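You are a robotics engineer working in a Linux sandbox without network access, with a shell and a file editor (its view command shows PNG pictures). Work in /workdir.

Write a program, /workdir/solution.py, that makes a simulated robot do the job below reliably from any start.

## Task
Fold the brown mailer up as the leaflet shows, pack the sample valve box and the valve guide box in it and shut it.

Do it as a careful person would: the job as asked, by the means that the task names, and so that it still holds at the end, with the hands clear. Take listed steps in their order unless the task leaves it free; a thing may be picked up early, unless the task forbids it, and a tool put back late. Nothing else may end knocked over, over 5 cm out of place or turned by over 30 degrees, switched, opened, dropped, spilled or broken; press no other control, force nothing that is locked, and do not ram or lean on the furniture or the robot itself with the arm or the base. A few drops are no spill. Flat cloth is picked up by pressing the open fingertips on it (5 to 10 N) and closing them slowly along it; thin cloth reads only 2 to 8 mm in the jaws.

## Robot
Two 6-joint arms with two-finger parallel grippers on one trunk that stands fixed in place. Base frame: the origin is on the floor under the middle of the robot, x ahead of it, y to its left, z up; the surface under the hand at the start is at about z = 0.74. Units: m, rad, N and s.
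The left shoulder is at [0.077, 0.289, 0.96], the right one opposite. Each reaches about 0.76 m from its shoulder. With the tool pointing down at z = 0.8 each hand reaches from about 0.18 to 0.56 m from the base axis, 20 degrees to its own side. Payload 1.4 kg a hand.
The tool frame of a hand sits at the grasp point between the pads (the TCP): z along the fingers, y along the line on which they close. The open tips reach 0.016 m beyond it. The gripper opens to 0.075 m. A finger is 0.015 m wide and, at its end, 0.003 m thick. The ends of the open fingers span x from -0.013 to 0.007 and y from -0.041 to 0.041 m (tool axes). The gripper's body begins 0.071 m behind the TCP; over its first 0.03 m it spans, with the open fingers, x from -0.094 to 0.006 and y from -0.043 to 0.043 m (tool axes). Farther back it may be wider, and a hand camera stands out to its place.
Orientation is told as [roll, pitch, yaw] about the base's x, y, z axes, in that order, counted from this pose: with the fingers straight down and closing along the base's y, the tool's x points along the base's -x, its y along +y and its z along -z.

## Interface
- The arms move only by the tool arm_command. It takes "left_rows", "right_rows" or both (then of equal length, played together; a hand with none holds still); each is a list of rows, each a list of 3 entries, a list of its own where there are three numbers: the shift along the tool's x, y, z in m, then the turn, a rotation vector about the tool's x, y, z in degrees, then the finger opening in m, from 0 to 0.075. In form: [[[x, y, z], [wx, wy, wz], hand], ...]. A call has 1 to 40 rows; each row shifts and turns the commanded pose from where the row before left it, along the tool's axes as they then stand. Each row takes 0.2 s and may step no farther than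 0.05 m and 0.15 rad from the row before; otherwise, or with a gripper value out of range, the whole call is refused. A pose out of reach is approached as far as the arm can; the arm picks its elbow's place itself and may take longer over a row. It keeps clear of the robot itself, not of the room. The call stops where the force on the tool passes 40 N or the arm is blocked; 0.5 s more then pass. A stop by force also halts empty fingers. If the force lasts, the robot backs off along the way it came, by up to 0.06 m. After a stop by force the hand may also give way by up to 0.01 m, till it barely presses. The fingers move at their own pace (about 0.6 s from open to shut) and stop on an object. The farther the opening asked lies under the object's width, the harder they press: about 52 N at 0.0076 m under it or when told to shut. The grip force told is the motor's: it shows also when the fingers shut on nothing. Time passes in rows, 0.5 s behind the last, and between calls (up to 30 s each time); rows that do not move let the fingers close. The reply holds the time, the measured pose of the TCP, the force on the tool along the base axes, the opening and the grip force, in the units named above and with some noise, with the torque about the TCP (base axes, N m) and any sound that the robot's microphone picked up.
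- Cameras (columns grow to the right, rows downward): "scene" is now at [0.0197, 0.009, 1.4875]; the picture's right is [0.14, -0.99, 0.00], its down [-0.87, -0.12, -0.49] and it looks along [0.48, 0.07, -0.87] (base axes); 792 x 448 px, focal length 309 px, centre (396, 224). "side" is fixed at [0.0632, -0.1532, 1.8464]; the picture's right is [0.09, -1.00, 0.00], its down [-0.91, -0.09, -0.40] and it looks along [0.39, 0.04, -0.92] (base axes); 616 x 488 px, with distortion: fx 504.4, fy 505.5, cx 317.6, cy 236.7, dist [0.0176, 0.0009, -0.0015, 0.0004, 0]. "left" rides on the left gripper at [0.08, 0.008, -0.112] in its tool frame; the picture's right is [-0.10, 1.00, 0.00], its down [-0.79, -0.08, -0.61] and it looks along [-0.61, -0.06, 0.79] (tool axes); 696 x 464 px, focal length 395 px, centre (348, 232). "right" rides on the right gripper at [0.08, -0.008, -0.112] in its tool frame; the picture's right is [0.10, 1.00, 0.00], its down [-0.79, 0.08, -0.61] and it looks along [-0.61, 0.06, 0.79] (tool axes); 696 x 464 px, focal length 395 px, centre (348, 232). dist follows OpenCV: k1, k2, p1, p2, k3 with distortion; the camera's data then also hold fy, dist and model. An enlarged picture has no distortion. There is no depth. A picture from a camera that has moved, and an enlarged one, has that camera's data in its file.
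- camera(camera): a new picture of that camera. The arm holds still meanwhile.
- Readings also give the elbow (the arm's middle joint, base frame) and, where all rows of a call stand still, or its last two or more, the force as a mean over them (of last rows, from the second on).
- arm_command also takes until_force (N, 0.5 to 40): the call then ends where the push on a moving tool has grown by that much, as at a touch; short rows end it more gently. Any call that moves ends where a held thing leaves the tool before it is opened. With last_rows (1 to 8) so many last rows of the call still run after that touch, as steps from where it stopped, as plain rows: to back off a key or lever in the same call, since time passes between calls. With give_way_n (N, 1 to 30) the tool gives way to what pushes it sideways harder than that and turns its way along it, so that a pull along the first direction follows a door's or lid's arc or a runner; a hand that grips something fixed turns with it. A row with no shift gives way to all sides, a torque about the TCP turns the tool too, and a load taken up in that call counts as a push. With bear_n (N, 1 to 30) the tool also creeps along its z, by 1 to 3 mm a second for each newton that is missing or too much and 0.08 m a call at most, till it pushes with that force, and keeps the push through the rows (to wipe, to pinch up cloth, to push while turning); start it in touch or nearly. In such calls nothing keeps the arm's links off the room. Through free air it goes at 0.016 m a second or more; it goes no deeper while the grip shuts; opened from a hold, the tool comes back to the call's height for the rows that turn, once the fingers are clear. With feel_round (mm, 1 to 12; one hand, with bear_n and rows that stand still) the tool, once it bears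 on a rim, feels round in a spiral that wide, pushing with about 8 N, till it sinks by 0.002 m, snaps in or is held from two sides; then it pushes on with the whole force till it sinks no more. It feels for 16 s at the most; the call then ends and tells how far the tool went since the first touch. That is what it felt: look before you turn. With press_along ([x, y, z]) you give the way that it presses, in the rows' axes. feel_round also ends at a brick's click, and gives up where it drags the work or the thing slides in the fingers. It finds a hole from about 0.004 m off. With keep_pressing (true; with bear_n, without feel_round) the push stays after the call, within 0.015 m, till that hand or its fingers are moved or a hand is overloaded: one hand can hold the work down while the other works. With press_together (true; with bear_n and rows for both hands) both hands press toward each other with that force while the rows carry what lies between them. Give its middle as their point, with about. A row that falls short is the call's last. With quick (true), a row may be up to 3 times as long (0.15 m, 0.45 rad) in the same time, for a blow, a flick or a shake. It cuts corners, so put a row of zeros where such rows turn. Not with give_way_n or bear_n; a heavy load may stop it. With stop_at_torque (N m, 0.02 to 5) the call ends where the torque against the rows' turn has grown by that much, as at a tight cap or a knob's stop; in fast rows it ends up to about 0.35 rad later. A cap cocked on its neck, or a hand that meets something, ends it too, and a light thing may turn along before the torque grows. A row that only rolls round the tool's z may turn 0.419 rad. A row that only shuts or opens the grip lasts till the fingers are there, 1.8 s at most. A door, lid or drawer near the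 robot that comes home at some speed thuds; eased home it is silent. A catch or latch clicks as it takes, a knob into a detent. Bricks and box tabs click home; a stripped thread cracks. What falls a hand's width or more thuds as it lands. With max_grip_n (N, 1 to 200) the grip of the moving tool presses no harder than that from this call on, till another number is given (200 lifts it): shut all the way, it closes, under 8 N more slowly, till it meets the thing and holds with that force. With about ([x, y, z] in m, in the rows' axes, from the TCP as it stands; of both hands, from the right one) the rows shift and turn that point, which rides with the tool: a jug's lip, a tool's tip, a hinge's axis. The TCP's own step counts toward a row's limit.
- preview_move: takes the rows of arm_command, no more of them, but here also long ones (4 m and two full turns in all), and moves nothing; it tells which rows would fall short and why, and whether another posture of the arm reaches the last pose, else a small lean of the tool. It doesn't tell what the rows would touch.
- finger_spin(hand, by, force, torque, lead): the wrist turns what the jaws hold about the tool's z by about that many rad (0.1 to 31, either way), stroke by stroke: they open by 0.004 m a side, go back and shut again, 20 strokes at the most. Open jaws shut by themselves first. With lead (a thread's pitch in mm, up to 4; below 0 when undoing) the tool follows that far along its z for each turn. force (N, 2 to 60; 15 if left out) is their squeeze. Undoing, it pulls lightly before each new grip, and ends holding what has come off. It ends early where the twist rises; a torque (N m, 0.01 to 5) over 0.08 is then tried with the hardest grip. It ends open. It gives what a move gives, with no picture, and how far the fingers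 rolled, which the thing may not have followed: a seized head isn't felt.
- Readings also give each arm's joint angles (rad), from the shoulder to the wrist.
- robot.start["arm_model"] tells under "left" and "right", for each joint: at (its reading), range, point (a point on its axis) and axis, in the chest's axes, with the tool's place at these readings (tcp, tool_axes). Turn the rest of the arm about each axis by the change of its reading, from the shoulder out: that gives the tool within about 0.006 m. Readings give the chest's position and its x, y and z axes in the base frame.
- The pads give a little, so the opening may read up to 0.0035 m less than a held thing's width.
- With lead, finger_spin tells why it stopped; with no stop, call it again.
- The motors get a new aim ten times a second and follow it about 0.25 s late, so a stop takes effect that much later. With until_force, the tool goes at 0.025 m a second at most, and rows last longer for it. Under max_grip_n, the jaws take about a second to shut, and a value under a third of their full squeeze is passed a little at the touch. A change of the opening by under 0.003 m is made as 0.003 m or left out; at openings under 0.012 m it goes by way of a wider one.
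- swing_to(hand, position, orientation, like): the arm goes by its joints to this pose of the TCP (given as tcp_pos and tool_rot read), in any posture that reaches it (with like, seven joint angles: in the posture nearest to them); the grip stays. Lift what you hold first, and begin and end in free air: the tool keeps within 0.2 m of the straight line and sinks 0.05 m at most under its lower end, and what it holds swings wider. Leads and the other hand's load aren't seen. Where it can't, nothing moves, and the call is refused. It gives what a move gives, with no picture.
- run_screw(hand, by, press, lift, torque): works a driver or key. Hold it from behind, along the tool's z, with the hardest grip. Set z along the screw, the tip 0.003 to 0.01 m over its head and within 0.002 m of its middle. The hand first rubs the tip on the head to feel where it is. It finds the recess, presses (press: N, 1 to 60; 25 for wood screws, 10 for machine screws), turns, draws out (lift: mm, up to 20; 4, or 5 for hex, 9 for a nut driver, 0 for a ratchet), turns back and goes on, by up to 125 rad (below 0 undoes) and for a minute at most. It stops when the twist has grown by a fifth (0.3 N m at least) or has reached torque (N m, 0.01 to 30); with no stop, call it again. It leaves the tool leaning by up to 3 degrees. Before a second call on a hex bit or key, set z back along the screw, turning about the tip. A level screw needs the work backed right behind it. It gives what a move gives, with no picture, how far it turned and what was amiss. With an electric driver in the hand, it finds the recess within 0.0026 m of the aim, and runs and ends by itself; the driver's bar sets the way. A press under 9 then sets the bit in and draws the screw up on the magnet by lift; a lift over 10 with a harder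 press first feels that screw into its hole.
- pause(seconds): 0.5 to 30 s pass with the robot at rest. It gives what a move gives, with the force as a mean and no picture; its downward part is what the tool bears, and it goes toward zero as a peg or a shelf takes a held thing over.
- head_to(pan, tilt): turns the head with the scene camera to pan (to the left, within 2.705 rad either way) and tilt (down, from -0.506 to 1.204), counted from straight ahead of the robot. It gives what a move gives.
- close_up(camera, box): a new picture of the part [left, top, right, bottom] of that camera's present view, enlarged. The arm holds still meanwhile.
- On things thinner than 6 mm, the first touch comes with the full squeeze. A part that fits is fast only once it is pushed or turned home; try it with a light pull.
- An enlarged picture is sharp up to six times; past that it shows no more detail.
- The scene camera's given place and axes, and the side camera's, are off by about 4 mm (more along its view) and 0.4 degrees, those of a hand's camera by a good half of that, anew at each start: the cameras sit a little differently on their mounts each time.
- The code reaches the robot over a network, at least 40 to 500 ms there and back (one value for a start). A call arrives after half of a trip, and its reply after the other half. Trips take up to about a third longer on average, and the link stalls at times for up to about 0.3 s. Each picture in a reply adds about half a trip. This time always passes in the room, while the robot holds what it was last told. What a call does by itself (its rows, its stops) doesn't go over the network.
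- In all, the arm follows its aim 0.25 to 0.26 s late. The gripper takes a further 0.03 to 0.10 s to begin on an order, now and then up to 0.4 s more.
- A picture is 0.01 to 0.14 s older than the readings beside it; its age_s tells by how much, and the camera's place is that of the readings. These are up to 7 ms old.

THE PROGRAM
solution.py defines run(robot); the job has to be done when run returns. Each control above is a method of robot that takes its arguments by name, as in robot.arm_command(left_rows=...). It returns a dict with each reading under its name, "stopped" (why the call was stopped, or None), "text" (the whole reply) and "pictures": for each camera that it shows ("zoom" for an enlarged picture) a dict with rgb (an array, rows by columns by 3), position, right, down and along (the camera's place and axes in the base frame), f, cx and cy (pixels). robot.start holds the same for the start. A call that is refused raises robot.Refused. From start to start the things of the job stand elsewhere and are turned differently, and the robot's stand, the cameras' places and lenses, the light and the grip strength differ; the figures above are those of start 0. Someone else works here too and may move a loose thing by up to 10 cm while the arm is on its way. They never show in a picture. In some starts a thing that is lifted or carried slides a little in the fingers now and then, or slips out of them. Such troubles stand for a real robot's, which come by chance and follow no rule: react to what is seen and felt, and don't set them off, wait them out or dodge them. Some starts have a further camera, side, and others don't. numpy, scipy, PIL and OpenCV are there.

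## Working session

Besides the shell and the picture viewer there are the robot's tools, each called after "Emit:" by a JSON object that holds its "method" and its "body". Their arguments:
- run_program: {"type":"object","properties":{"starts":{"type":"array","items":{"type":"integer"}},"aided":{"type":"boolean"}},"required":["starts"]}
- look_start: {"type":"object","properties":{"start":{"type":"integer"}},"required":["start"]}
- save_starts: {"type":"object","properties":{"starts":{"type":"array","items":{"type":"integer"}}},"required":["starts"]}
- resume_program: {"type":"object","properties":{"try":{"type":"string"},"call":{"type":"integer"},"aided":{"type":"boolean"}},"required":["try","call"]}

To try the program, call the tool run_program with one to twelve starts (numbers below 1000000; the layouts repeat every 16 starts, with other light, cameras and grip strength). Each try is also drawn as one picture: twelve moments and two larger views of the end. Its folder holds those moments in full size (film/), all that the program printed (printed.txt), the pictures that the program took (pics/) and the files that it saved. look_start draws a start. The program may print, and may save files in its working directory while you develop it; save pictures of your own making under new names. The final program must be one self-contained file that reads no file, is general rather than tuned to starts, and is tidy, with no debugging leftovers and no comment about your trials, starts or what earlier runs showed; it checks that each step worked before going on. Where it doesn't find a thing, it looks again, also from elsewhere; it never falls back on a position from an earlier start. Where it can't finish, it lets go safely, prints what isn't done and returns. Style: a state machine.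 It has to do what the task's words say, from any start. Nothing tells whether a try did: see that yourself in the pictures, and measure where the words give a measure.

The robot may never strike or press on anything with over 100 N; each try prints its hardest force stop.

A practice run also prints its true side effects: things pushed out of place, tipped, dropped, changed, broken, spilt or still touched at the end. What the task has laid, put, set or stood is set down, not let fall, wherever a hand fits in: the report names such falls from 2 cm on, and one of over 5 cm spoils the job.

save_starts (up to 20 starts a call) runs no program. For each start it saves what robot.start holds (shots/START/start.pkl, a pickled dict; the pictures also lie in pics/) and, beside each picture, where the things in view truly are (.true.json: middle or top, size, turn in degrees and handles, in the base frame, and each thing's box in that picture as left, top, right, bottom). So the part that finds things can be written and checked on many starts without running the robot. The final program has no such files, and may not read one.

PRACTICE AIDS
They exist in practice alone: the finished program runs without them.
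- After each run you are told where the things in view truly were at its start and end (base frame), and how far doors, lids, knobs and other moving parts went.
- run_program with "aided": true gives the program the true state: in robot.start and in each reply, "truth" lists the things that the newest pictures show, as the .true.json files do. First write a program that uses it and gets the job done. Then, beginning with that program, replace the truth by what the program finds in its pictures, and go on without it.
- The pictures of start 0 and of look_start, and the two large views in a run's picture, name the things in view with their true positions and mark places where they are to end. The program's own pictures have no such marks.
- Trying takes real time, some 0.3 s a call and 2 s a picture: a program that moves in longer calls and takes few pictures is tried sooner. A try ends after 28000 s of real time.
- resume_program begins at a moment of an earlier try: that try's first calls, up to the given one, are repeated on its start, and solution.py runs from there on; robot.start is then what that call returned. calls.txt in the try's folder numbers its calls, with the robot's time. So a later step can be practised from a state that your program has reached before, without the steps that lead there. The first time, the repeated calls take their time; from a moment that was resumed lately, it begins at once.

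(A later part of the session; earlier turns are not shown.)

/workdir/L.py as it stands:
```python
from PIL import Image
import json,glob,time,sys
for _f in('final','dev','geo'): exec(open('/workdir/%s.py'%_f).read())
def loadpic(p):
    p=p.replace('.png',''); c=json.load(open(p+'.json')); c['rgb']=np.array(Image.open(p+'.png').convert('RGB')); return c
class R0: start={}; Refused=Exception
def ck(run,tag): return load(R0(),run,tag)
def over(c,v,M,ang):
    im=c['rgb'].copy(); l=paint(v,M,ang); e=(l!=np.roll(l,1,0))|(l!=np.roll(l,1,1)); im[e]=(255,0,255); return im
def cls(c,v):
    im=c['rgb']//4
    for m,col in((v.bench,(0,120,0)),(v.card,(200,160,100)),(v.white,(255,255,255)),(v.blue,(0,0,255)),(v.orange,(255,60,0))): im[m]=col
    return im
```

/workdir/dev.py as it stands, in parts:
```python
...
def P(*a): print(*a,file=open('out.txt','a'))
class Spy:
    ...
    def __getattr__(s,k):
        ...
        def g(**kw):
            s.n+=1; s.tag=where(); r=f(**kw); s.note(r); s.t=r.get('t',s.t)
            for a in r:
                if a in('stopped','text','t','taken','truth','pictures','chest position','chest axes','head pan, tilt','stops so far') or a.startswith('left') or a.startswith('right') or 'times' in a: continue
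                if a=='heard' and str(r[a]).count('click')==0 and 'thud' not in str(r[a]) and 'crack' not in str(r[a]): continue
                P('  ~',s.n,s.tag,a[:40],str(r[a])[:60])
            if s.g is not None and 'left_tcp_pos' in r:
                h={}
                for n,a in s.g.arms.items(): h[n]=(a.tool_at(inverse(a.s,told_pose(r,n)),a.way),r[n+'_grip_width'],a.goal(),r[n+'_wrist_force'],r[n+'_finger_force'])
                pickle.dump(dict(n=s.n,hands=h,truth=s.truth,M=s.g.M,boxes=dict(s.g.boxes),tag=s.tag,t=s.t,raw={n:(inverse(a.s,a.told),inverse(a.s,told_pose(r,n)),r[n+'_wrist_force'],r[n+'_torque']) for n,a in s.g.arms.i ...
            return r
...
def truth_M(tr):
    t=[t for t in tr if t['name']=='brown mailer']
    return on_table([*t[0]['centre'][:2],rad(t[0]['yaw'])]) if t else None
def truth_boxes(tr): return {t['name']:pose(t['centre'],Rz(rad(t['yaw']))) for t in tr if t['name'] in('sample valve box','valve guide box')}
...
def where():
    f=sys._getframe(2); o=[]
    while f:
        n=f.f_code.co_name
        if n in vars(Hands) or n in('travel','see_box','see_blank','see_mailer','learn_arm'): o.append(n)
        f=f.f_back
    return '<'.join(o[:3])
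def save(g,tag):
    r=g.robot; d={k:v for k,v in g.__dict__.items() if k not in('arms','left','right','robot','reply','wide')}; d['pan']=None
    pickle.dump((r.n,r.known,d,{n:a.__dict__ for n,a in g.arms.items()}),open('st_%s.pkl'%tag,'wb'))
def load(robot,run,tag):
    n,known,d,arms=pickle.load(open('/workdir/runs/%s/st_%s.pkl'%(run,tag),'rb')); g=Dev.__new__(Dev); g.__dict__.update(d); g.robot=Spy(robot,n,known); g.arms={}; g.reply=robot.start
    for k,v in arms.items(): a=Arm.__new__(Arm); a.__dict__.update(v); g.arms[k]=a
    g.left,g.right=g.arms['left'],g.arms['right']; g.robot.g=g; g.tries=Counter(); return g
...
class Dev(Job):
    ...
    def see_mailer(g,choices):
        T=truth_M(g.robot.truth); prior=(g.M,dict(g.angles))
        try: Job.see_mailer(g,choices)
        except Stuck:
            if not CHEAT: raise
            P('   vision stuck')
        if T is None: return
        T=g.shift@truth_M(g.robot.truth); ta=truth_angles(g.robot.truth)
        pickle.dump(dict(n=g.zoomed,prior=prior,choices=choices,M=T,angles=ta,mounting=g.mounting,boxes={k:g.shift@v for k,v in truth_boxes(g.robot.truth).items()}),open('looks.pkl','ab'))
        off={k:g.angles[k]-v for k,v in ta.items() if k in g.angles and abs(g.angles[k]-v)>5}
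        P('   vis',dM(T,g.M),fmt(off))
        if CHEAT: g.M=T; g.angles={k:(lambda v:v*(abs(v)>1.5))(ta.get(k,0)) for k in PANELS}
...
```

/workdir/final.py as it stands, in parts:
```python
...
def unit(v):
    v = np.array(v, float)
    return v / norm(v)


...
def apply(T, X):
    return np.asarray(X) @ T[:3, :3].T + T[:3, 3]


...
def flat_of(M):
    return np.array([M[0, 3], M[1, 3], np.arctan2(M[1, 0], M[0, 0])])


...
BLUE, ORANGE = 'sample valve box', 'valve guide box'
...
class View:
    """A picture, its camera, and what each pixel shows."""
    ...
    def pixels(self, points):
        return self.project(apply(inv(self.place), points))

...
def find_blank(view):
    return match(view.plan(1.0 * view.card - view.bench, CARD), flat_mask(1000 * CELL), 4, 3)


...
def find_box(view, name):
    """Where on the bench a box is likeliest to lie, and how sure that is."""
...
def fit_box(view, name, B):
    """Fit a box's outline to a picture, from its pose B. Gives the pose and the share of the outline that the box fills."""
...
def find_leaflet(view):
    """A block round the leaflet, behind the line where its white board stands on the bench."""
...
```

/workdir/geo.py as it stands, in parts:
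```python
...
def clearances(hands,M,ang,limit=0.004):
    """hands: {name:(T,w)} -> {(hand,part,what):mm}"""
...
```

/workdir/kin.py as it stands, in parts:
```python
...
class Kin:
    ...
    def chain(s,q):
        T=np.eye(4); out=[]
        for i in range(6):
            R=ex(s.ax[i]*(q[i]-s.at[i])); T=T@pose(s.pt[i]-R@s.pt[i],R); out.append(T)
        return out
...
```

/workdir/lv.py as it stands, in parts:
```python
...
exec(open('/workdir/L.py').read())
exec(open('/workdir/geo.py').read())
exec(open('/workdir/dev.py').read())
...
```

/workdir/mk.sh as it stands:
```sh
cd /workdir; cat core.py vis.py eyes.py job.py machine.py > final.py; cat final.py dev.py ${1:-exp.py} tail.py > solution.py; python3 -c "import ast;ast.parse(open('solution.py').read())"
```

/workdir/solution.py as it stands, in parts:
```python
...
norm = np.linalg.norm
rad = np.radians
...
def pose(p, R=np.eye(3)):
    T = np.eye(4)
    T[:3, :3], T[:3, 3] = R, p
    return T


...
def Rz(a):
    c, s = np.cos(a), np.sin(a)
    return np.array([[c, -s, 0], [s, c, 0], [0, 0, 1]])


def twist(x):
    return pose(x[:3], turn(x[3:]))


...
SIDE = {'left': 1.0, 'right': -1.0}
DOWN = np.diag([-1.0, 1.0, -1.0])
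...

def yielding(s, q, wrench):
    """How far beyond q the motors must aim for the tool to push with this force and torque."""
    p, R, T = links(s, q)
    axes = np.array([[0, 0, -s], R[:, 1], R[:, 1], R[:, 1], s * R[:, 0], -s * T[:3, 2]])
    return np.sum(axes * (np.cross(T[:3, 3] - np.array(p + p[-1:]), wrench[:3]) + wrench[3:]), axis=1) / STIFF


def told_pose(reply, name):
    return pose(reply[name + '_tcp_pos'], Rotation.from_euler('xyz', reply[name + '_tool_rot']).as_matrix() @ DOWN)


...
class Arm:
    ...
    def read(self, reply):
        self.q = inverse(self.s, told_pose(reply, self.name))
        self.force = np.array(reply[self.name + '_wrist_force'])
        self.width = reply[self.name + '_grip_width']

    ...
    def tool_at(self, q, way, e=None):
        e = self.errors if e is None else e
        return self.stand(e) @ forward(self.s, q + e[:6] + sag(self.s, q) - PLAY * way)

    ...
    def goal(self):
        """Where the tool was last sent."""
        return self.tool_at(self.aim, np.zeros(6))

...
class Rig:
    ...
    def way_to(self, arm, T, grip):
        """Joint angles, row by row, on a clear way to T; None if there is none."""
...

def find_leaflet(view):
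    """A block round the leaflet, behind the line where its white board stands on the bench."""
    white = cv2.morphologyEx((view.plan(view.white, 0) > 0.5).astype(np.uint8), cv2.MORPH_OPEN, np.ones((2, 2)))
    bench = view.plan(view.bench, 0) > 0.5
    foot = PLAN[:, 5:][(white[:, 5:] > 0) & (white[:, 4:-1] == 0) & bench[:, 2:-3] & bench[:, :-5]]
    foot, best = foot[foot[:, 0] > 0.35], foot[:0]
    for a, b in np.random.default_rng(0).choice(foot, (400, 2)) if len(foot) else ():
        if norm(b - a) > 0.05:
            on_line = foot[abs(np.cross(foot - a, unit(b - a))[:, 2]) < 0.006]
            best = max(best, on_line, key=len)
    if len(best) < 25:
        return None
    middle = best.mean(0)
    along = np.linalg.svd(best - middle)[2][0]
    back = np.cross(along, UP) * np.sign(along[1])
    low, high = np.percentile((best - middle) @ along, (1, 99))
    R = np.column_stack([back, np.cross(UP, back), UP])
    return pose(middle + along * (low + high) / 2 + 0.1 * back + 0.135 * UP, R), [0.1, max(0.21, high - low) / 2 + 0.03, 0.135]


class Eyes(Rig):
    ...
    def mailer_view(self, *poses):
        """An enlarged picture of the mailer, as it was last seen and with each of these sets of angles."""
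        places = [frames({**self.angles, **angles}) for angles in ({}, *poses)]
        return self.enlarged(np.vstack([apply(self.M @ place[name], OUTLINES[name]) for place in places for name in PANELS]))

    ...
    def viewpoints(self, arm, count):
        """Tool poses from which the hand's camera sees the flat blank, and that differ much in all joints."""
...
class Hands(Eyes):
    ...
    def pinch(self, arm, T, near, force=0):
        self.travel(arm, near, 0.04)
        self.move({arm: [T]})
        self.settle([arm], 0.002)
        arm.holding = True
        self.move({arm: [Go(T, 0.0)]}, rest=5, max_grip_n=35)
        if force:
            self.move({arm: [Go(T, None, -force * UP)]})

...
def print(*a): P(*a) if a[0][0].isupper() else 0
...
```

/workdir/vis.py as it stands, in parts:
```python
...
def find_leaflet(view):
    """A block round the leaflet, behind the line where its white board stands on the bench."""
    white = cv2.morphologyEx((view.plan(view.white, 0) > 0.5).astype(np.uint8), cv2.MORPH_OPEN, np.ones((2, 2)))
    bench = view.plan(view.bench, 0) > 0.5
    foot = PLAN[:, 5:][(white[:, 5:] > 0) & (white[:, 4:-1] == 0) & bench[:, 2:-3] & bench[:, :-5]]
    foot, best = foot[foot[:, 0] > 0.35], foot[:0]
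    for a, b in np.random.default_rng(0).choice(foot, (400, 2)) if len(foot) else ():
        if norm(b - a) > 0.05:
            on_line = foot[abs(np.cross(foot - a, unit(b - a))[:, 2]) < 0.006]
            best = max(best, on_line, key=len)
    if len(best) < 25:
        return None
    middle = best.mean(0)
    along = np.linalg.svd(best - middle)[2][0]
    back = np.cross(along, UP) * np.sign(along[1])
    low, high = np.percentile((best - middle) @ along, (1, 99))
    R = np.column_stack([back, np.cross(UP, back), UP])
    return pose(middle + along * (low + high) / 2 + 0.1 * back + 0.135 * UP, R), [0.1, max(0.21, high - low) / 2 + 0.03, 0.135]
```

Emit:
{"method": "run_program", "body": {"starts": [0,2,8,10], "aided": true}}

```text
start 0: the program crashed; ended at 14 s after 12 calls; force stops 0; side effects: none; picture: runs/054_start0/film.png
truly, at the start (base frame, m): brown mailer middle [0.468, -0.064, 0.741], turned -82.0 degrees; sample valve box middle [0.404, 0.295, 0.757], turned 165.0 degrees; brown mailer inside top [0.472, -0.064, 0.743], turned -82.0 degrees; valve guide box middle [0.571, -0.332, 0.75], turned -49.0 degrees; brown mailer left front ear middle [0.366, 0.037, 0.741], turned to -0.0 degrees (shut 90.0, open 0.0); brown mailer left inner wall middle [0.44, 0.128, 0.741], turned to 0.0 degrees (shut 90.0, open 0.0); brown mailer left wall top middle [0.445, 0.094, 0.741], turned to 0.0 degrees (shut 90.0, open 0.0); brown mailer left outer wall middle [0.45, 0.06, 0.741], turned to -0.0 degrees (shut 90.0, open 0.0); brown mailer front wall middle [0.382, -0.077, 0.741], turned to 0.0 degrees (shut 90.0, open 0.0); brown mailer right front ear middle [0.399, -0.19, 0.741], turned to -0.0 degrees (shut 90.0, open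 0.0); brown mailer left back ear middle [0.537, 0.062, 0.741], turned to 0.0 degrees (shut 90.0, open 0.0); brown mailer right outer wall middle [0.487, -0.188, 0.741], turned to -0.0 degrees (shut 90.0, open 0.0); brown mailer right wall top middle [0.492, -0.222, 0.741], turned to 0.0 degrees (shut 90.0, open 0.0); brown mailer right inner wall middle [0.497, -0.256, 0.741], turned to 0.0 degrees (shut 90.0, open 0.0); brown mailer back wall middle [0.556, -0.051, 0.741], turned to -0.0 degrees (shut 90.0, open 0.0); brown mailer right back ear middle [0.571, -0.165, 0.741], turned to 0.0 degrees (shut 90.0, open 0.0)
truly, at the end (base frame, m): brown mailer middle [0.468, -0.064, 0.741], turned -82.0 degrees; sample valve box middle [0.404, 0.295, 0.757], turned 165.0 degrees; brown mailer inside top [0.472, -0.064, 0.743], turned -82.0 degrees; valve guide box middle [0.571, -0.332, 0.75], turned -49.0 degrees; brown mailer right inner wall middle [0.497, -0.256, 0.741], turned to 0.0 degrees (shut 90.0, open 0.0); brown mailer right front ear middle [0.399, -0.19, 0.741], turned to -0.0 degrees (shut 90.0, open 0.0); brown mailer right wall top middle [0.492, -0.222, 0.741], turned to 0.0 degrees (shut 90.0, open 0.0); brown mailer right outer wall middle [0.487, -0.188, 0.741], turned to -0.0 degrees (shut 90.0, open 0.0)
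truly, parts that move: brown mailer left front ear turns from 90 (shut) to 0 (open) degrees: -0 at the start, -0 to -0 on the way, -0 at the end; brown mailer left inner wall turns from 90 (shut) to 0 (open) degrees: 0 at the start, 0 to 0 on the way, 0 at the end; brown mailer left wall top turns from 90 (shut) to 0 (open) degrees: 0 at the start, 0 to 0 on the way, 0 at the end; brown mailer left outer wall turns from 90 (shut) to 0 (open) degrees: -0 at the start, -0 to -0 on the way, -0 at the end; brown mailer front wall turns from 90 (shut) to 0 (open) degrees: 0 at the start, 0 to 0 on the way, 0 at the end; brown mailer right front ear turns from 90 (shut) to 0 (open) degrees: -0 at the start, -0 to -0 on the way, -0 at the end; brown mailer left back ear turns from 90 (shut) to 0 (open) degrees: 0 at the start, 0 to 0 on the way, 0 at the end; brown mailer right outer wall turns from 90 (shut) to 0 (open) degrees: -0 at the start, -0 to -0 on the way, -0 at the end
Traceback (most recent call last):
  File "solution.py", line 1595, in run
    try: _run(robot)
         ~~~~^^^^^^^
  File "solution.py", line 1591, in run
    def run(robot): fresh(robot).run()
                    ~~~~~~~~~~~~~~~~^^
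  File "solution.py", line 1486, in run
    if self.tries[state.task] > state.tries or not self.step(state):
                                                   ~~~~~~~~~^^^^^^^
  File "solution.py", line 1584, in step
    ok=Job.step(g,state); now=truth_angles(g.robot.truth) or g.angles; before=before or getattr(g,'seen',{}); g.seen=dict(now)
  File "solution.py", line 1478, in step
    if not self.attempt(state.act):
           ~~~~~~~~~~~~^^^^^^^^^^^
  File "solution.py", line 1577, in attempt
    try: action()
         ~~~~~~^^
  File "solution.py", line 1588, in survey
    P('   leaflet',flat_of(g.leaflet[0]),'%.2f'%g.leaflet[1][1],[(x['centre'][:2],x['yaw']) for x in t])
    ~^^^^^^^^^^^^^^^^^^^^^^^^^^^^^^^^^^^^^^^^^^^^^^^^^^^^^^^^^^^^^^^^^^^^^^^^^^^^^^^^^^^^^^^^^^^^^^^^^^^
  File "solution.py", line 1498, in P
    def P(*a): print(*a,file=open('out.txt','a'))
               ~~~~~^^^^^^^^^^^^^^^^^^^^^^^^^^^^^
TypeError: print() got an unexpected keyword argument 'file'

During handling of the above exception, another exception occurred:

Traceback (most recent call last):
  File "solution.py", line 1597, in run
    except Exception as e: P('EXC',type(e).__name__,str(e)[:200],[(f.name,f.lineno) for f in traceback.extract_tb(e.__traceback__)][1:7])
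                           ~^^^^^^^^^^^^^^^^^^^^^^^^^^^^^^^^^^^^^^^^^^^^^^^^^^^^^^^^^^^^^^^^^^^^^^^^^^^^^^^^^^^^^^^^^^^^^^^^^^^^^^^^^^^^^
  File "solution.py", line 1498, in P
    def P(*a): print(*a,file=open('out.txt','a'))
               ~~~~~^^^^^^^^^^^^^^^^^^^^^^^^^^^^^
TypeError: print() got an unexpected keyword argument 'file'

start 2: the program crashed; ended at 13 s after 12 calls; force stops 0; side effects: none; picture: runs/054_start2/film.png
truly, at the start (base frame, m): brown mailer middle [0.381, 0.063, 0.741], turned -63.0 degrees; sample valve box middle [0.395, 0.394, 0.757], turned 124.0 degrees; brown mailer inside top [0.385, 0.065, 0.743], turned -63.0 degrees; valve guide box middle [0.493, -0.234, 0.75], turned 101.0 degrees; brown mailer left wall top middle [0.309, 0.205, 0.741], turned to 0.0 degrees (shut 90.0, open 0.0); brown mailer left outer wall middle [0.325, 0.174, 0.741], turned to -0.0 degrees (shut 90.0, open 0.0); brown mailer left inner wall middle [0.293, 0.236, 0.741], turned to 0.0 degrees (shut 90.0, open 0.0); brown mailer left front ear middle [0.252, 0.126, 0.741], turned to -0.0 degrees (shut 90.0, open 0.0); brown mailer right front ear middle [0.356, -0.079, 0.741], turned to -0.0 degrees (shut 90.0, open 0.0); brown mailer front wall middle [0.303, 0.023, 0.741], turned to 0.0 degrees (shut 90.0, open 0.0); brown mailer left back ear middle [0.406, 0.204, 0.741], turned to 0.0 degrees (shut 90.0, open 0.0); brown mailer right outer wall middle [0.438, -0.049, 0.741], turned to -0.0 degrees (shut 90.0, open 0.0); brown mailer right wall top middle [0.454, -0.08, 0.741], turned to 0.0 degrees (shut 90.0, open 0.0); brown mailer back wall middle [0.46, 0.103, 0.741], turned to -0.0 degrees (shut 90.0, open 0.0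); brown mailer right inner wall middle [0.469, -0.11, 0.741], turned to 0.0 degrees (shut 90.0, open 0.0); brown mailer left lid wing middle [0.489, 0.236, 0.741], turned to 0.0 degrees (shut 90.0, open 0.0)
truly, at the end (base frame, m): brown mailer middle [0.381, 0.063, 0.741], turned -63.0 degrees; sample valve box middle [0.395, 0.394, 0.757], turned 124.0 degrees; brown mailer inside top [0.385, 0.065, 0.743], turned -63.0 degrees; valve guide box middle [0.493, -0.234, 0.75], turned 101.0 degrees; brown mailer left inner wall middle [0.293, 0.236, 0.741], turned to 0.0 degrees (shut 90.0, open 0.0); brown mailer left wall top middle [0.309, 0.205, 0.741], turned to 0.0 degrees (shut 90.0, open 0.0); brown mailer left back ear middle [0.406, 0.204, 0.741], turned to 0.0 degrees (shut 90.0, open 0.0); brown mailer left outer wall middle [0.325, 0.174, 0.741], turned to -0.0 degrees (shut 90.0, open 0.0); brown mailer left lid wing middle [0.489, 0.236, 0.741], turned to 0.0 degrees (shut 90.0, open 0.0); brown mailer left front ear middle [0.252, 0.126, 0.741], turned to -0.0 degrees (shut 90.0, open 0.0)
truly, parts that move: brown mailer left wall top turns from 90 (shut) to 0 (open) degrees: 0 at the start, 0 to 0 on the way, 0 at the end; brown mailer left outer wall turns from 90 (shut) to 0 (open) degrees: -0 at the start, -0 to -0 on the way, -0 at the end; brown mailer left inner wall turns from 90 (shut) to 0 (open) degrees: 0 at the start, 0 to 0 on the way, 0 at the end; brown mailer left front ear turns from 90 (shut) to 0 (open) degrees: -0 at the start, -0 to -0 on the way, -0 at the end; brown mailer right front ear turns from 90 (shut) to 0 (open) degrees: -0 at the start, -0 to -0 on the way, -0 at the end; brown mailer front wall turns from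 90 (shut) to 0 (open) degrees: 0 at the start, 0 to 0 on the way, 0 at the end; brown mailer left back ear turns from 90 (shut) to 0 (open) degrees: 0 at the start, 0 to 0 on the way, 0 at the end; brown mailer right outer wall turns from 90 (shut) to 0 (open) degrees: -0 at the start, -0 to -0 on the way, -0 at the end
Traceback (most recent call last):
  File "solution.py", line 1595, in run
    try: _run(robot)
         ~~~~^^^^^^^
  File "solution.py", line 1591, in run
    def run(robot): fresh(robot).run()
                    ~~~~~~~~~~~~~~~~^^
  File "solution.py", line 1486, in run
    if self.tries[state.task] > state.tries or not self.step(state):
                                                   ~~~~~~~~~^^^^^^^
  File "solution.py", line 1584, in step
    ok=Job.step(g,state); now=truth_angles(g.robot.truth) or g.angles; before=before or getattr(g,'seen',{}); g.seen=dict(now)
  File "solution.py", line 1478, in step
    if not self.attempt(state.act):
           ~~~~~~~~~~~~^^^^^^^^^^^
  File "solution.py", line 1577, in attempt
    try: action()
         ~~~~~~^^
  File "solution.py", line 1588, in survey
    P('   leaflet',flat_of(g.leaflet[0]),'%.2f'%g.leaflet[1][1],[(x['centre'][:2],x['yaw']) for x in t])
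    ~^^^^^^^^^^^^^^^^^^^^^^^^^^^^^^^^^^^^^^^^^^^^^^^^^^^^^^^^^^^^^^^^^^^^^^^^^^^^^^^^^^^^^^^^^^^^^^^^^^^
  File "solution.py", line 1498, in P
    def P(*a): print(*a,file=open('out.txt','a'))
               ~~~~~^^^^^^^^^^^^^^^^^^^^^^^^^^^^^
TypeError: print() got an unexpected keyword argument 'file'

During handling of the above exception, another exception occurred:

Traceback (most recent call last):
  File "solution.py", line 1597, in run
    except Exception as e: P('EXC',type(e).__name__,str(e)[:200],[(f.name,f.lineno) for f in traceback.extract_tb(e.__traceback__)][1:7])
                           ~^^^^^^^^^^^^^^^^^^^^^^^^^^^^^^^^^^^^^^^^^^^^^^^^^^^^^^^^^^^^^^^^^^^^^^^^^^^^^^^^^^^^^^^^^^^^^^^^^^^^^^^^^^^^^
  File "solution.py", line 1498, in P
    def P(*a): print(*a,file=open('out.txt','a'))
               ~~~~~^^^^^^^^^^^^^^^^^^^^^^^^^^^^^
TypeError: print() got an unexpected keyword argument 'file'

start 8: the program crashed; ended at 11 s after 12 calls; force stops 0; side effects: none; picture: runs/054_start8/film.png
truly, at the start (base frame, m): brown mailer middle [0.345, 0.128, 0.741], turned 149.0 degrees; sample valve box middle [0.356, 0.435, 0.757], turned -161.0 degrees; brown mailer inside top [0.343, 0.124, 0.743], turned 149.0 degrees; valve guide box middle [0.296, -0.176, 0.75], turned -48.0 degrees; brown mailer lid middle [0.256, -0.022, 0.741], turned to -0.0 degrees (shut 90.0, open 0.0); brown mailer back wall middle [0.3, 0.052, 0.741], turned to -0.0 degrees (shut 90.0, open 0.0); brown mailer right front ear middle [0.291, 0.261, 0.741], turned to -0.0 degrees (shut 90.0, open 0.0); brown mailer left lid wing middle [0.346, -0.076, 0.741], turned to 0.0 degrees (shut 90.0, open 0.0); brown mailer tuck flap middle [0.214, -0.093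, 0.741], turned to -0.0 degrees (shut 90.0, open 0.0); brown mailer right lid wing middle [0.165, 0.031, 0.741], turned to 0.0 degrees (shut 90.0, open 0.0); brown mailer left back ear middle [0.4, -0.005, 0.741], turned to 0.0 degrees (shut 90.0, open 0.0); brown mailer right back ear middle [0.202, 0.112, 0.741], turned to 0.0 degrees (shut 90.0, open 0.0); brown mailer front wall middle [0.39, 0.203, 0.741], turned to 0.0 degrees (shut 90.0, open 0.0); brown mailer right outer wall middle [0.238, 0.192, 0.741], turned to -0.0 degrees (shut 90.0, open 0.0); brown mailer right wall top middle [0.208, 0.21, 0.741], turned to 0.0 degrees (shut 90.0, open 0.0); brown mailer left outer wall middle [0.453, 0.064, 0.741], turned to -0.0 degrees (shut 90.0, open 0.0)
truly, at the end (base frame, m): brown mailer middle [0.345, 0.128, 0.741], turned 149.0 degrees; sample valve box middle [0.356, 0.435, 0.757], turned -161.0 degrees; brown mailer inside top [0.343, 0.124, 0.743], turned 149.0 degrees; valve guide box middle [0.296, -0.176, 0.75], turned -48.0 degrees; brown mailer right front ear middle [0.291, 0.261, 0.741], turned to -0.0 degrees (shut 90.0, open 0.0); brown mailer right inner wall middle [0.178, 0.227, 0.741], turned to 0.0 degrees (shut 90.0, open 0.0); brown mailer right wall top middle [0.208, 0.21, 0.741], turned to 0.0 degrees (shut 90.0, open 0.0); brown mailer right outer wall middle [0.238, 0.192, 0.741], turned to -0.0 degrees (shut 90.0, open 0.0); brown mailer front wall middle [0.39, 0.203, 0.741], turned to 0.0 degrees (shut 90.0, open 0.0)
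truly, parts that move: brown mailer lid turns from 90 (shut) to 0 (open) degrees: -0 at the start, -0 to -0 on the way, -0 at the end; brown mailer back wall turns from 90 (shut) to 0 (open) degrees: -0 at the start, -0 to -0 on the way, -0 at the end; brown mailer right front ear turns from 90 (shut) to 0 (open) degrees: -0 at the start, -0 to -0 on the way, -0 at the end; brown mailer left lid wing turns from 90 (shut) to 0 (open) degrees: 0 at the start, 0 to 0 on the way, 0 at the end; brown mailer tuck flap turns from 90 (shut) to 0 (open) degrees: -0 at the start, -0 to -0 on the way, -0 at the end; brown mailer right lid wing turns from 90 (shut) to 0 (open) degrees: 0 at the start, 0 to 0 on the way, 0 at the end; brown mailer left back ear turns from 90 (shut) to 0 (open) degrees: 0 at the start, 0 to 0 on the way, 0 at the end; brown mailer right back ear turns from 90 (shut) to 0 (open) degrees: 0 at the start, 0 to 0 on the way, 0 at the end
Traceback (most recent call last):
  File "solution.py", line 1595, in run
    try: _run(robot)
         ~~~~^^^^^^^
  File "solution.py", line 1591, in run
    def run(robot): fresh(robot).run()
                    ~~~~~~~~~~~~~~~~^^
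  File "solution.py", line 1486, in run
    if self.tries[state.task] > state.tries or not self.step(state):
                                                   ~~~~~~~~~^^^^^^^
  File "solution.py", line 1584, in step
    ok=Job.step(g,state); now=truth_angles(g.robot.truth) or g.angles; before=before or getattr(g,'seen',{}); g.seen=dict(now)
  File "solution.py", line 1478, in step
    if not self.attempt(state.act):
           ~~~~~~~~~~~~^^^^^^^^^^^
  File "solution.py", line 1577, in attempt
    try: action()
         ~~~~~~^^
  File "solution.py", line 1588, in survey
    P('   leaflet',flat_of(g.leaflet[0]),'%.2f'%g.leaflet[1][1],[(x['centre'][:2],x['yaw']) for x in t])
    ~^^^^^^^^^^^^^^^^^^^^^^^^^^^^^^^^^^^^^^^^^^^^^^^^^^^^^^^^^^^^^^^^^^^^^^^^^^^^^^^^^^^^^^^^^^^^^^^^^^^
  File "solution.py", line 1498, in P
    def P(*a): print(*a,file=open('out.txt','a'))
               ~~~~~^^^^^^^^^^^^^^^^^^^^^^^^^^^^^
TypeError: print() got an unexpected keyword argument 'file'

During handling of the above exception, another exception occurred:

Traceback (most recent call last):
  File "solution.py", line 1597, in run
    except Exception as e: P('EXC',type(e).__name__,str(e)[:200],[(f.name,f.lineno) for f in traceback.extract_tb(e.__traceback__)][1:7])
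                           ~^^^^^^^^^^^^^^^^^^^^^^^^^^^^^^^^^^^^^^^^^^^^^^^^^^^^^^^^^^^^^^^^^^^^^^^^^^^^^^^^^^^^^^^^^^^^^^^^^^^^^^^^^^^^^
  File "solution.py", line 1498, in P
    def P(*a): print(*a,file=open('out.txt','a'))
               ~~~~~^^^^^^^^^^^^^^^^^^^^^^^^^^^^^
TypeError: print() got an unexpected keyword argument 'file'

start 10: the program crashed; ended at 16 s after 12 calls; force stops 0; side effects: none; picture: runs/054_start10/film.png
truly, at the start (base frame, m): brown mailer middle [0.293, -0.166, 0.741], turned -81.0 degrees; sample valve box middle [0.432, 0.115, 0.757], turned 147.0 degrees; brown mailer inside top [0.297, -0.165, 0.743], turned -81.0 degrees; valve guide box middle [0.346, -0.527, 0.75], turned 93.0 degrees; brown mailer right inner wall middle [0.324, -0.358, 0.741], turned to 0.0 degrees (shut 90.0, open 0.0); brown mailer right front ear middle [0.226, -0.293, 0.741], turned to -0.0 degrees (shut 90.0, open 0.0); brown mailer right wall top middle [0.318, -0.324, 0.741], turned to 0.0 degrees (shut 90.0, open 0.0); brown mailer right outer wall middle [0.313, -0.289, 0.741], turned to -0.0 degrees (shut 90.0, open 0.0); brown mailer left inner wall middle [0.263, 0.026, 0.741], turned to 0.0 degrees (shut 90.0, open 0.0); brown mailer left wall top middle [0.269, -0.008, 0.741], turned to 0.0 degrees (shut 90.0, open 0.0); brown mailer right back ear middle [0.397, -0.266, 0.741], turned to 0.0 degrees (shut 90.0, open 0.0); brown mailer front wall middle [0.207, -0.18, 0.741], turned to 0.0 degrees (shut 90.0, open 0.0); brown mailer left back ear middle [0.361, -0.039, 0.741], turned to 0.0 degrees (shut 90.0, open 0.0); brown mailer left outer wall middle [0.274, -0.042, 0.741], turned to -0.0 degrees (shut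 90.0, open 0.0)
truly, at the end (base frame, m): brown mailer middle [0.293, -0.166, 0.741], turned -81.0 degrees; sample valve box middle [0.432, 0.115, 0.757], turned 147.0 degrees; brown mailer inside top [0.297, -0.165, 0.743], turned -81.0 degrees; valve guide box middle [0.346, -0.527, 0.75], turned 93.0 degrees; brown mailer right inner wall middle [0.324, -0.358, 0.741], turned to 0.0 degrees (shut 90.0, open 0.0); brown mailer right wall top middle [0.318, -0.324, 0.741], turned to 0.0 degrees (shut 90.0, open 0.0); brown mailer right front ear middle [0.226, -0.293, 0.741], turned to -0.0 degrees (shut 90.0, open 0.0); brown mailer right outer wall middle [0.313, -0.289, 0.741], turned to -0.0 degrees (shut 90.0, open 0.0); brown mailer right back ear middle [0.397, -0.266, 0.741], turned to 0.0 degrees (shut 90.0, open 0.0); leaflet middle [0.611, -0.474, 0.873], turned -100.0 degrees; brown mailer front wall middle [0.207, -0.18, 0.741], turned to 0.0 degrees (shut 90.0, open 0.0); brown mailer right lid wing middle [0.483, -0.243, 0.741], turned to 0.0 degrees (shut 90.0, open 0.0); brown mailer back wall middle [0.381, -0.152, 0.741], turned to -0.0 degrees (shut 90.0, open 0.0)
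truly, parts that move: brown mailer right inner wall turns from 90 (shut) to 0 (open) degrees: 0 at the start, 0 to 0 on the way, 0 at the end; brown mailer right front ear turns from 90 (shut) to 0 (open) degrees: -0 at the start, -0 to -0 on the way, -0 at the end; brown mailer right wall top turns from 90 (shut) to 0 (open) degrees: 0 at the start, 0 to 0 on the way, 0 at the end; brown mailer right outer wall turns from 90 (shut) to 0 (open) degrees: -0 at the start, -0 to -0 on the way, -0 at the end; brown mailer left inner wall turns from 90 (shut) to 0 (open) degrees: 0 at the start, 0 to 0 on the way, 0 at the end; brown mailer left wall top turns from 90 (shut) to 0 (open) degrees: 0 at the start, 0 to 0 on the way, 0 at the end; brown mailer right back ear turns from 90 (shut) to 0 (open) degrees: 0 at the start, 0 to 0 on the way, 0 at the end; brown mailer front wall turns from 90 (shut) to 0 (open) degrees: 0 at the start, 0 to 0 on the way, 0 at the end
Traceback (most recent call last):
  File "solution.py", line 1595, in run
    try: _run(robot)
         ~~~~^^^^^^^
  File "solution.py", line 1591, in run
    def run(robot): fresh(robot).run()
                    ~~~~~~~~~~~~~~~~^^
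  File "solution.py", line 1486, in run
    if self.tries[state.task] > state.tries or not self.step(state):
                                                   ~~~~~~~~~^^^^^^^
  File "solution.py", line 1584, in step
    ok=Job.step(g,state); now=truth_angles(g.robot.truth) or g.angles; before=before or getattr(g,'seen',{}); g.seen=dict(now)
  File "solution.py", line 1478, in step
    if not self.attempt(state.act):
           ~~~~~~~~~~~~^^^^^^^^^^^
  File "solution.py", line 1577, in attempt
    try: action()
         ~~~~~~^^
  File "solution.py", line 1588, in survey
    P('   leaflet',flat_of(g.leaflet[0]),'%.2f'%g.leaflet[1][1],[(x['centre'][:2],x['yaw']) for x in t])
    ~^^^^^^^^^^^^^^^^^^^^^^^^^^^^^^^^^^^^^^^^^^^^^^^^^^^^^^^^^^^^^^^^^^^^^^^^^^^^^^^^^^^^^^^^^^^^^^^^^^^
  File "solution.py", line 1498, in P
    def P(*a): print(*a,file=open('out.txt','a'))
               ~~~~~^^^^^^^^^^^^^^^^^^^^^^^^^^^^^
TypeError: print() got an unexpected keyword argument 'file'

During handling of the above exception, another exception occurred:

Traceback (most recent call last):
  File "solution.py", line 1597, in run
    except Exception as e: P('EXC',type(e).__name__,str(e)[:200],[(f.name,f.lineno) for f in traceback.extract_tb(e.__traceback__)][1:7])
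                           ~^^^^^^^^^^^^^^^^^^^^^^^^^^^^^^^^^^^^^^^^^^^^^^^^^^^^^^^^^^^^^^^^^^^^^^^^^^^^^^^^^^^^^^^^^^^^^^^^^^^^^^^^^^^^^
  File "solution.py", line 1498, in P
    def P(*a): print(*a,file=open('out.txt','a'))
               ~~~~~^^^^^^^^^^^^^^^^^^^^^^^^^^^^^
TypeError: print() got an unexpected keyword argument 'file'
```

```bash
cd /workdir; sed -i "s/^def P(\*a): .*/def P(*a):\n    with open('out.txt','a') as f: f.write(' '.join(map(str,a))+'\\\\n')/" dev.py; sh mk.sh
cp fake.py fake_old.py; cat > fake.py <<'E'
# offline dry run of the state machine: python3 fake.py START [clearance mm]; vision is stubbed, steps are taken to succeed
import sys,pickle,os,json
from PIL import Image
src=open('/workdir/solution.py').read(); G={'__name__':'x'}; exec(src,G); exec(open('/workdir/geo.py').read(),G); G['Image']=Image; globals().update({k:v for k,v in G.items() if k[:2]!='__' and k!='print'})
os.chdir('/tmp')
for f in('log.pkl','out.txt','looks.pkl'): os.path.exists(f) and os.remove(f)
G['save']=lambda *a:None
class Refused(Exception): pass
class Fake:
    Refused=Refused
    def __init__(s,n):
        s.start=pickle.load(open('/workdir/shots/%d/start.pkl'%n,'rb')); s.start['truth']=[]
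        for c in('scene','side','left','right'):
            p='/workdir/shots/%d/pics/000_%s.true.json'%(n,c)
            if os.path.exists(p): t=json.load(open(p)); s.start['truth']+=t if isinstance(t,list) else t['things']
        s.T={a:told_pose(s.start,a) for a in SIDE}; s.w={a:0.075 for a in SIDE}; s.box=0
    def rep(s):
        r={'stopped':None,'t':0,'pictures':{**s.start['pictures'],'zoom':s.start['pictures']['scene']}}
        for a in SIDE:
            r[a+'_tcp_pos']=s.T[a][:3,3]; r[a+'_tool_rot']=Rotation.from_matrix(s.T[a][:3,:3]@DOWN).as_euler('xyz'); r[a+'_wrist_force']=[0,0,0]; r[a+'_grip_width']=max(s.w[a],s.box); r[a+'_finger_force']=0; r[a+'_torque']=[0,0,0]
        return r
    def swing_to(s,hand,position,orientation,like):
        s.T[hand]=pose(position,Rotation.from_euler('xyz',orientation).as_matrix()@DOWN); return s.rep()
    def arm_command(s,**k):
        s.box=0.039*(k.get('max_grip_n')==12) if 'max_grip_n' in k else s.box
        for a in SIDE:
            for r in k.get(a+'_rows',[]):
                assert norm(r[0])<=0.05 and norm(rad(r[1]))<=0.15 and 0<=r[2]<=0.075,r
                s.T[a]=s.T[a]@twist(np.r_[r[0],rad(r[1])]); s.w[a]=r[2]
        return s.rep()
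    def __getattr__(s,k): return lambda **kw:s.rep()
f=Fake(int(sys.argv[1])); D=G['Dev']; tr=f.start['truth']
G['LAG'][:]=0; G['PLAY'][:]=0; G['yielding']=lambda *a:np.zeros(6)
G['find_leaflet']=lambda v:(pose([0.611,-0.474,0.873],Rz(rad(-10))),[0.1,0.24,0.135]) if sys.argv[1]=='10' else (pose([0.75,-0.45,0.873]),[0.1,0.24,0.135])
def sb(g):
    if g.M is None: g.M=truth_M(tr)
def sx(g,name): g.boxes.setdefault(name,truth_boxes(tr)[name])
def sl(g,goal,_o=G['Hands'].slide_blank): _o(g,goal); g.M=goal
def la(g,arm,count):
    n=sum(bool(g.way_to(arm,T,0.075)) for T in g.viewpoints(arm,count)); g.sights[arm.name]+=[0]*n
D.see_blank=sb; D.see_box=sx; D.see_mailer=lambda g,c:g.mailer_view(*itertools.chain(*c)); D.slide_blank=sl; D.learn_arm=la
G['fit_box']=lambda v,n,B:(B,1)
if os.environ.get('PRE'): exec(os.environ['PRE'],G)
if len(sys.argv)>2:
    REP={}; lim=float(sys.argv[2])/1000; only=sys.argv[3:]
    def fo(g,paths,*a,_o=G['Rig'].follow,**k):
        key=where()
        if REP.get('key')!=key: flush(); REP['key']=key
        if not only or any(o in key for o in only):
          for marks in list(zip(*paths.values()))[::-1][::2]:
            h={n:(x.goal(),max(x.grip,0.003)) for n,x in g.arms.items()}
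            for x,m in zip(paths,marks): h[x.name]=(x.tool_at(m[0],np.zeros(6)),m[1])
            for kk,v in clearances(h,g.M,g.angles,lim).items() if g.M is not None else ():
                if kk[0] in[x.name[0] for x in paths] or kk[2]=='LEFT': REP.setdefault('c',{})[kk]=min(v,REP.get('c',{}).get(kk,99))
        return _o(g,paths,*a,**k)
    def flush():
        if REP.get('c'): P('    ',REP['key'],' '.join('%s.%s/%s=%d'%(*k,v) for k,v in REP['c'].items() if not(k[1]=='tip' and k[2] in('table','base'))))
        REP.clear()
    G['Rig'].follow=fo
G['run'](f); print(open('out.txt').read())
E
for n in 0 8 10; do echo == $n; python3 fake.py $n | grep -v "^[0-9]* .*: *(" ; done; cat runs/054_start*/pics/*.json | head -c 600; ls runs/054_start0/pics
```

```text
== 0
   leaflet [ 0.75 -0.45  0.  ] 0.24 []
The mailer is folded, packed and shut.

== 8
   leaflet [ 0.75 -0.45  0.  ] 0.24 []
The mailer is folded, packed and shut.

== 10
   leaflet [ 0.611 -0.474 -0.175] 0.24 []
The mailer is folded, packed and shut.

{"position": [0.2397, 0.1038, 1.0661], "right": [0.1035, 0.9945, -0.0204], "down": [0.7842, -0.069, 0.6167], "along": [0.6118, -0.0799, -0.787], "f": 394.9, "cx": 348.0, "cy": 232.0, "age_s": 0.024}{"position": [0.228, -0.1377, 1.1053], "right": [-0.102, 0.9945, 0.0231], "down": [0.7756, 0.065, 0.6279], "along": [0.6229, 0.082, -0.7779], "f": 394.9, "cx": 348.0, "cy": 232.0, "age_s": 0.047}{"position": [0.0197, 0.009, 1.4875], "right": [0.1358, -0.9907, 0.0], "down": [-0.8652, -0.1186, -0.4872], "along": [0.4827, 0.0662, -0.8733], "f": 309.4, "cx": 396.0, "cy": 224.0, "age_s": 0.025}{"position000_left.json
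000_left.png
000_right.json
000_right.png
000_scene.json
000_scene.png
000_side.json
000_side.png
007_scene.json
007_scene.png
008_scene.json
008_scene.png
009_zoom.json
009_zoom.png
010_scene.json
010_scene.png
011_zoom.json
011_zoom.png
012_scene.json
012_scene.png
013_zoom.json
013_zoom.png
```

```bash
cd /workdir; cat > /tmp/q.py <<'E'
exec(open('/workdir/L.py').read())
ims=[]
TB={0:((404,295,165),(571,-332,-49)),2:((395,394,124),(493,-234,101)),8:((356,435,-161),(296,-176,-48)),10:((432,115,147),(346,-527,93))}
for n in(0,2,8,10):
    d='/workdir/runs/054_start%d/pics/'%n; fs=sorted(glob.glob(d+'0[01][1-9]_*.png')+glob.glob(d+'010_*.png')); c=loadpic(fs[0]); v=View(c); lf=find_leaflet(v)
    o='%d leaf %s %.2f blank %.2f'%(n,flat_of(lf[0]),lf[1][1],find_blank(v)[1])
    im=c['rgb'].copy()
    for p in v.pixels(apply(lf[0],np.array(list(itertools.product((-1,1),repeat=3)))*lf[1])): cv2.circle(im,tuple(p.astype(int)),3,(255,0,255),-1)
    row=[im]
    for name,f,t in((BLUE,fs[4],TB[n][0]),(ORANGE,fs[6],TB[n][1])):
        B,s=find_box(v,name); cz=loadpic(f); z=View(cz); B2,sh=fit_box(z,name,B); o+=' | %.2f %.2f %s'%(s,sh,(flat_of(B2)*[1e3,1e3,57.3]-t).round())
    row.append(np.hstack([cz['rgb'][:448,:448],cls(cz,z)[:448,:448]])); print(o,cz['rgb'].shape,cz['f'])
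    ims.append(np.hstack([cv2.resize(r,(int(r.shape[1]*300/r.shape[0]),300)) for r in row]))
W=max(i.shape[1] for i in ims); Image.fromarray(np.vstack([np.pad(i,((0,0),(0,W-i.shape[1]),(0,0))) for i in ims])).save('/tmp/a.png')
E
python3 /tmp/q.py
```

```text
0 leaf [ 0.797 -0.461 -0.115] 0.24 blank 0.94 | 0.60 0.91 [-6. -1.  1.] | 0.62 0.71 [-4.  4.  1.] (448, 792, 3) 1980.0
2 leaf [ 0.818 -0.333 -0.212] 0.24 blank 0.92 | 0.54 0.94 [   6.    2. -180.] | 0.47 0.68 [   7.   -0. -178.] (448, 792, 3) 1812.5
8 leaf [ 0.747  0.088 -0.287] 0.59 blank 0.78 | 0.61 0.93 [ 1.  2. -0.] | 0.56 0.75 [0. 3. 1.] (448, 792, 3) 1631.8
10 leaf [ 0.625 -0.478 -0.181] 0.24 blank 0.89 | 0.65 0.92 [  -0.    5. -179.] | 0.50 0.68 [-2.  0.  1.] (448, 792, 3) 1597.0
```

View /tmp/a.png

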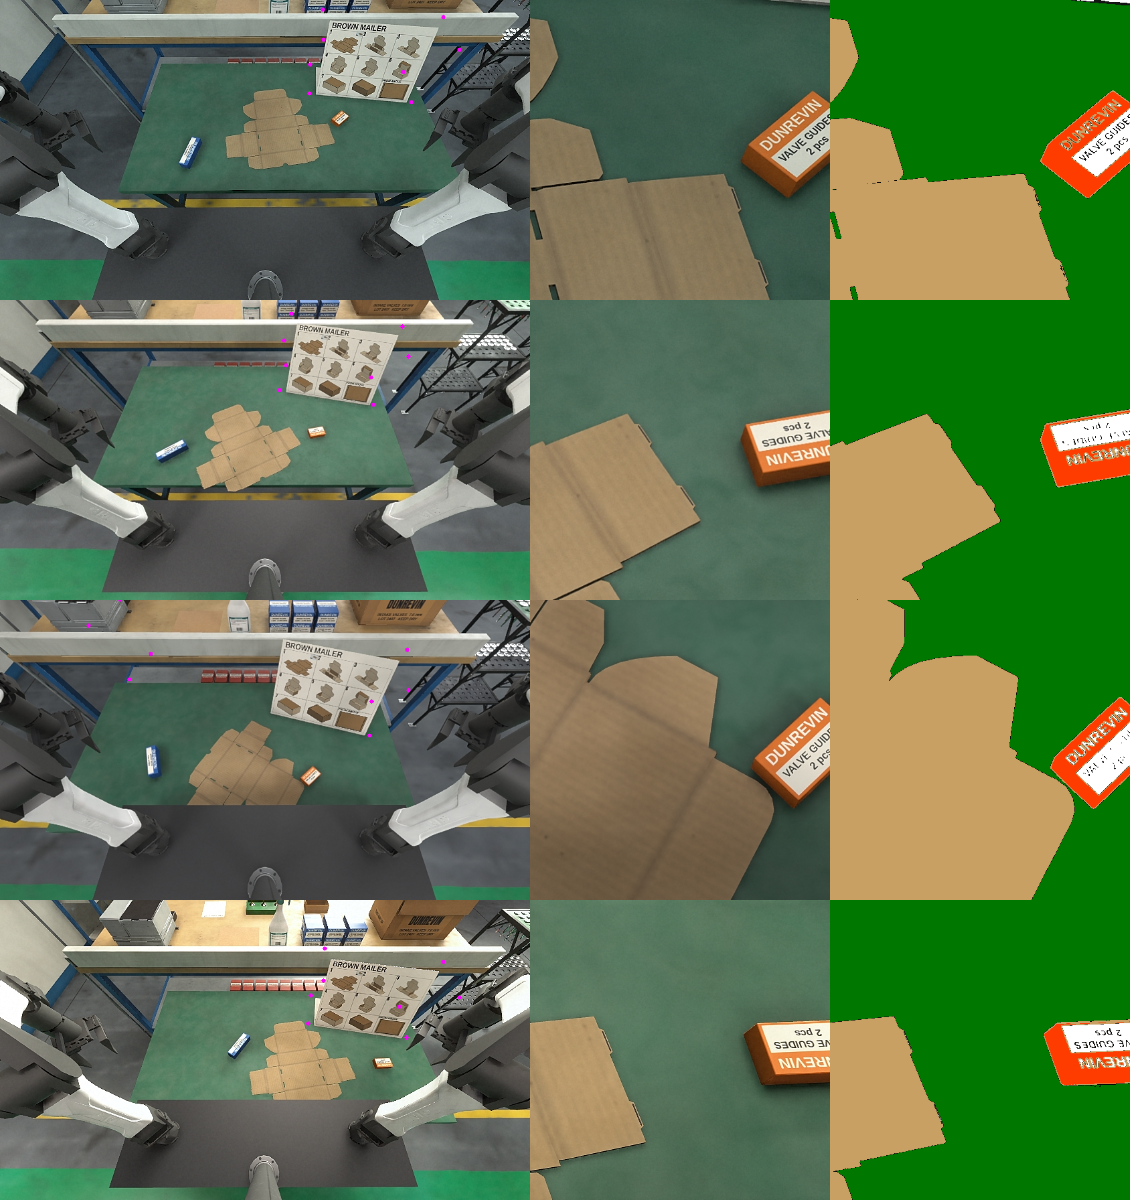

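```bash
cd /workdir; python3 - <<'E'
s=open('vis.py').read()
s=s.replace("on_line = foot[abs(np.cross(foot - a, unit(b - a))[:, 2]) < 0.006]","on_line = foot[(abs(np.cross(foot - a, unit(b - a))[:, 2]) < 0.006) & (norm(foot - (a + b) / 2, axis=1) < 0.24)]")
open('vis.py','w').write(s)
E
sh mk.sh; python3 /tmp/q.py | cut -c1-50; python3 fake.py 3 | tail -2
```

```text
0 leaf [ 0.797 -0.461 -0.115] 0.24 blank 0.94 | 0.
2 leaf [ 0.818 -0.333 -0.212] 0.24 blank 0.92 | 0.
8 leaf [ 0.647 -0.251 -0.29 ] 0.24 blank 0.78 | 0.
10 leaf [ 0.625 -0.478 -0.181] 0.24 blank 0.89 | 0
The mailer is folded, packed and shut.
```

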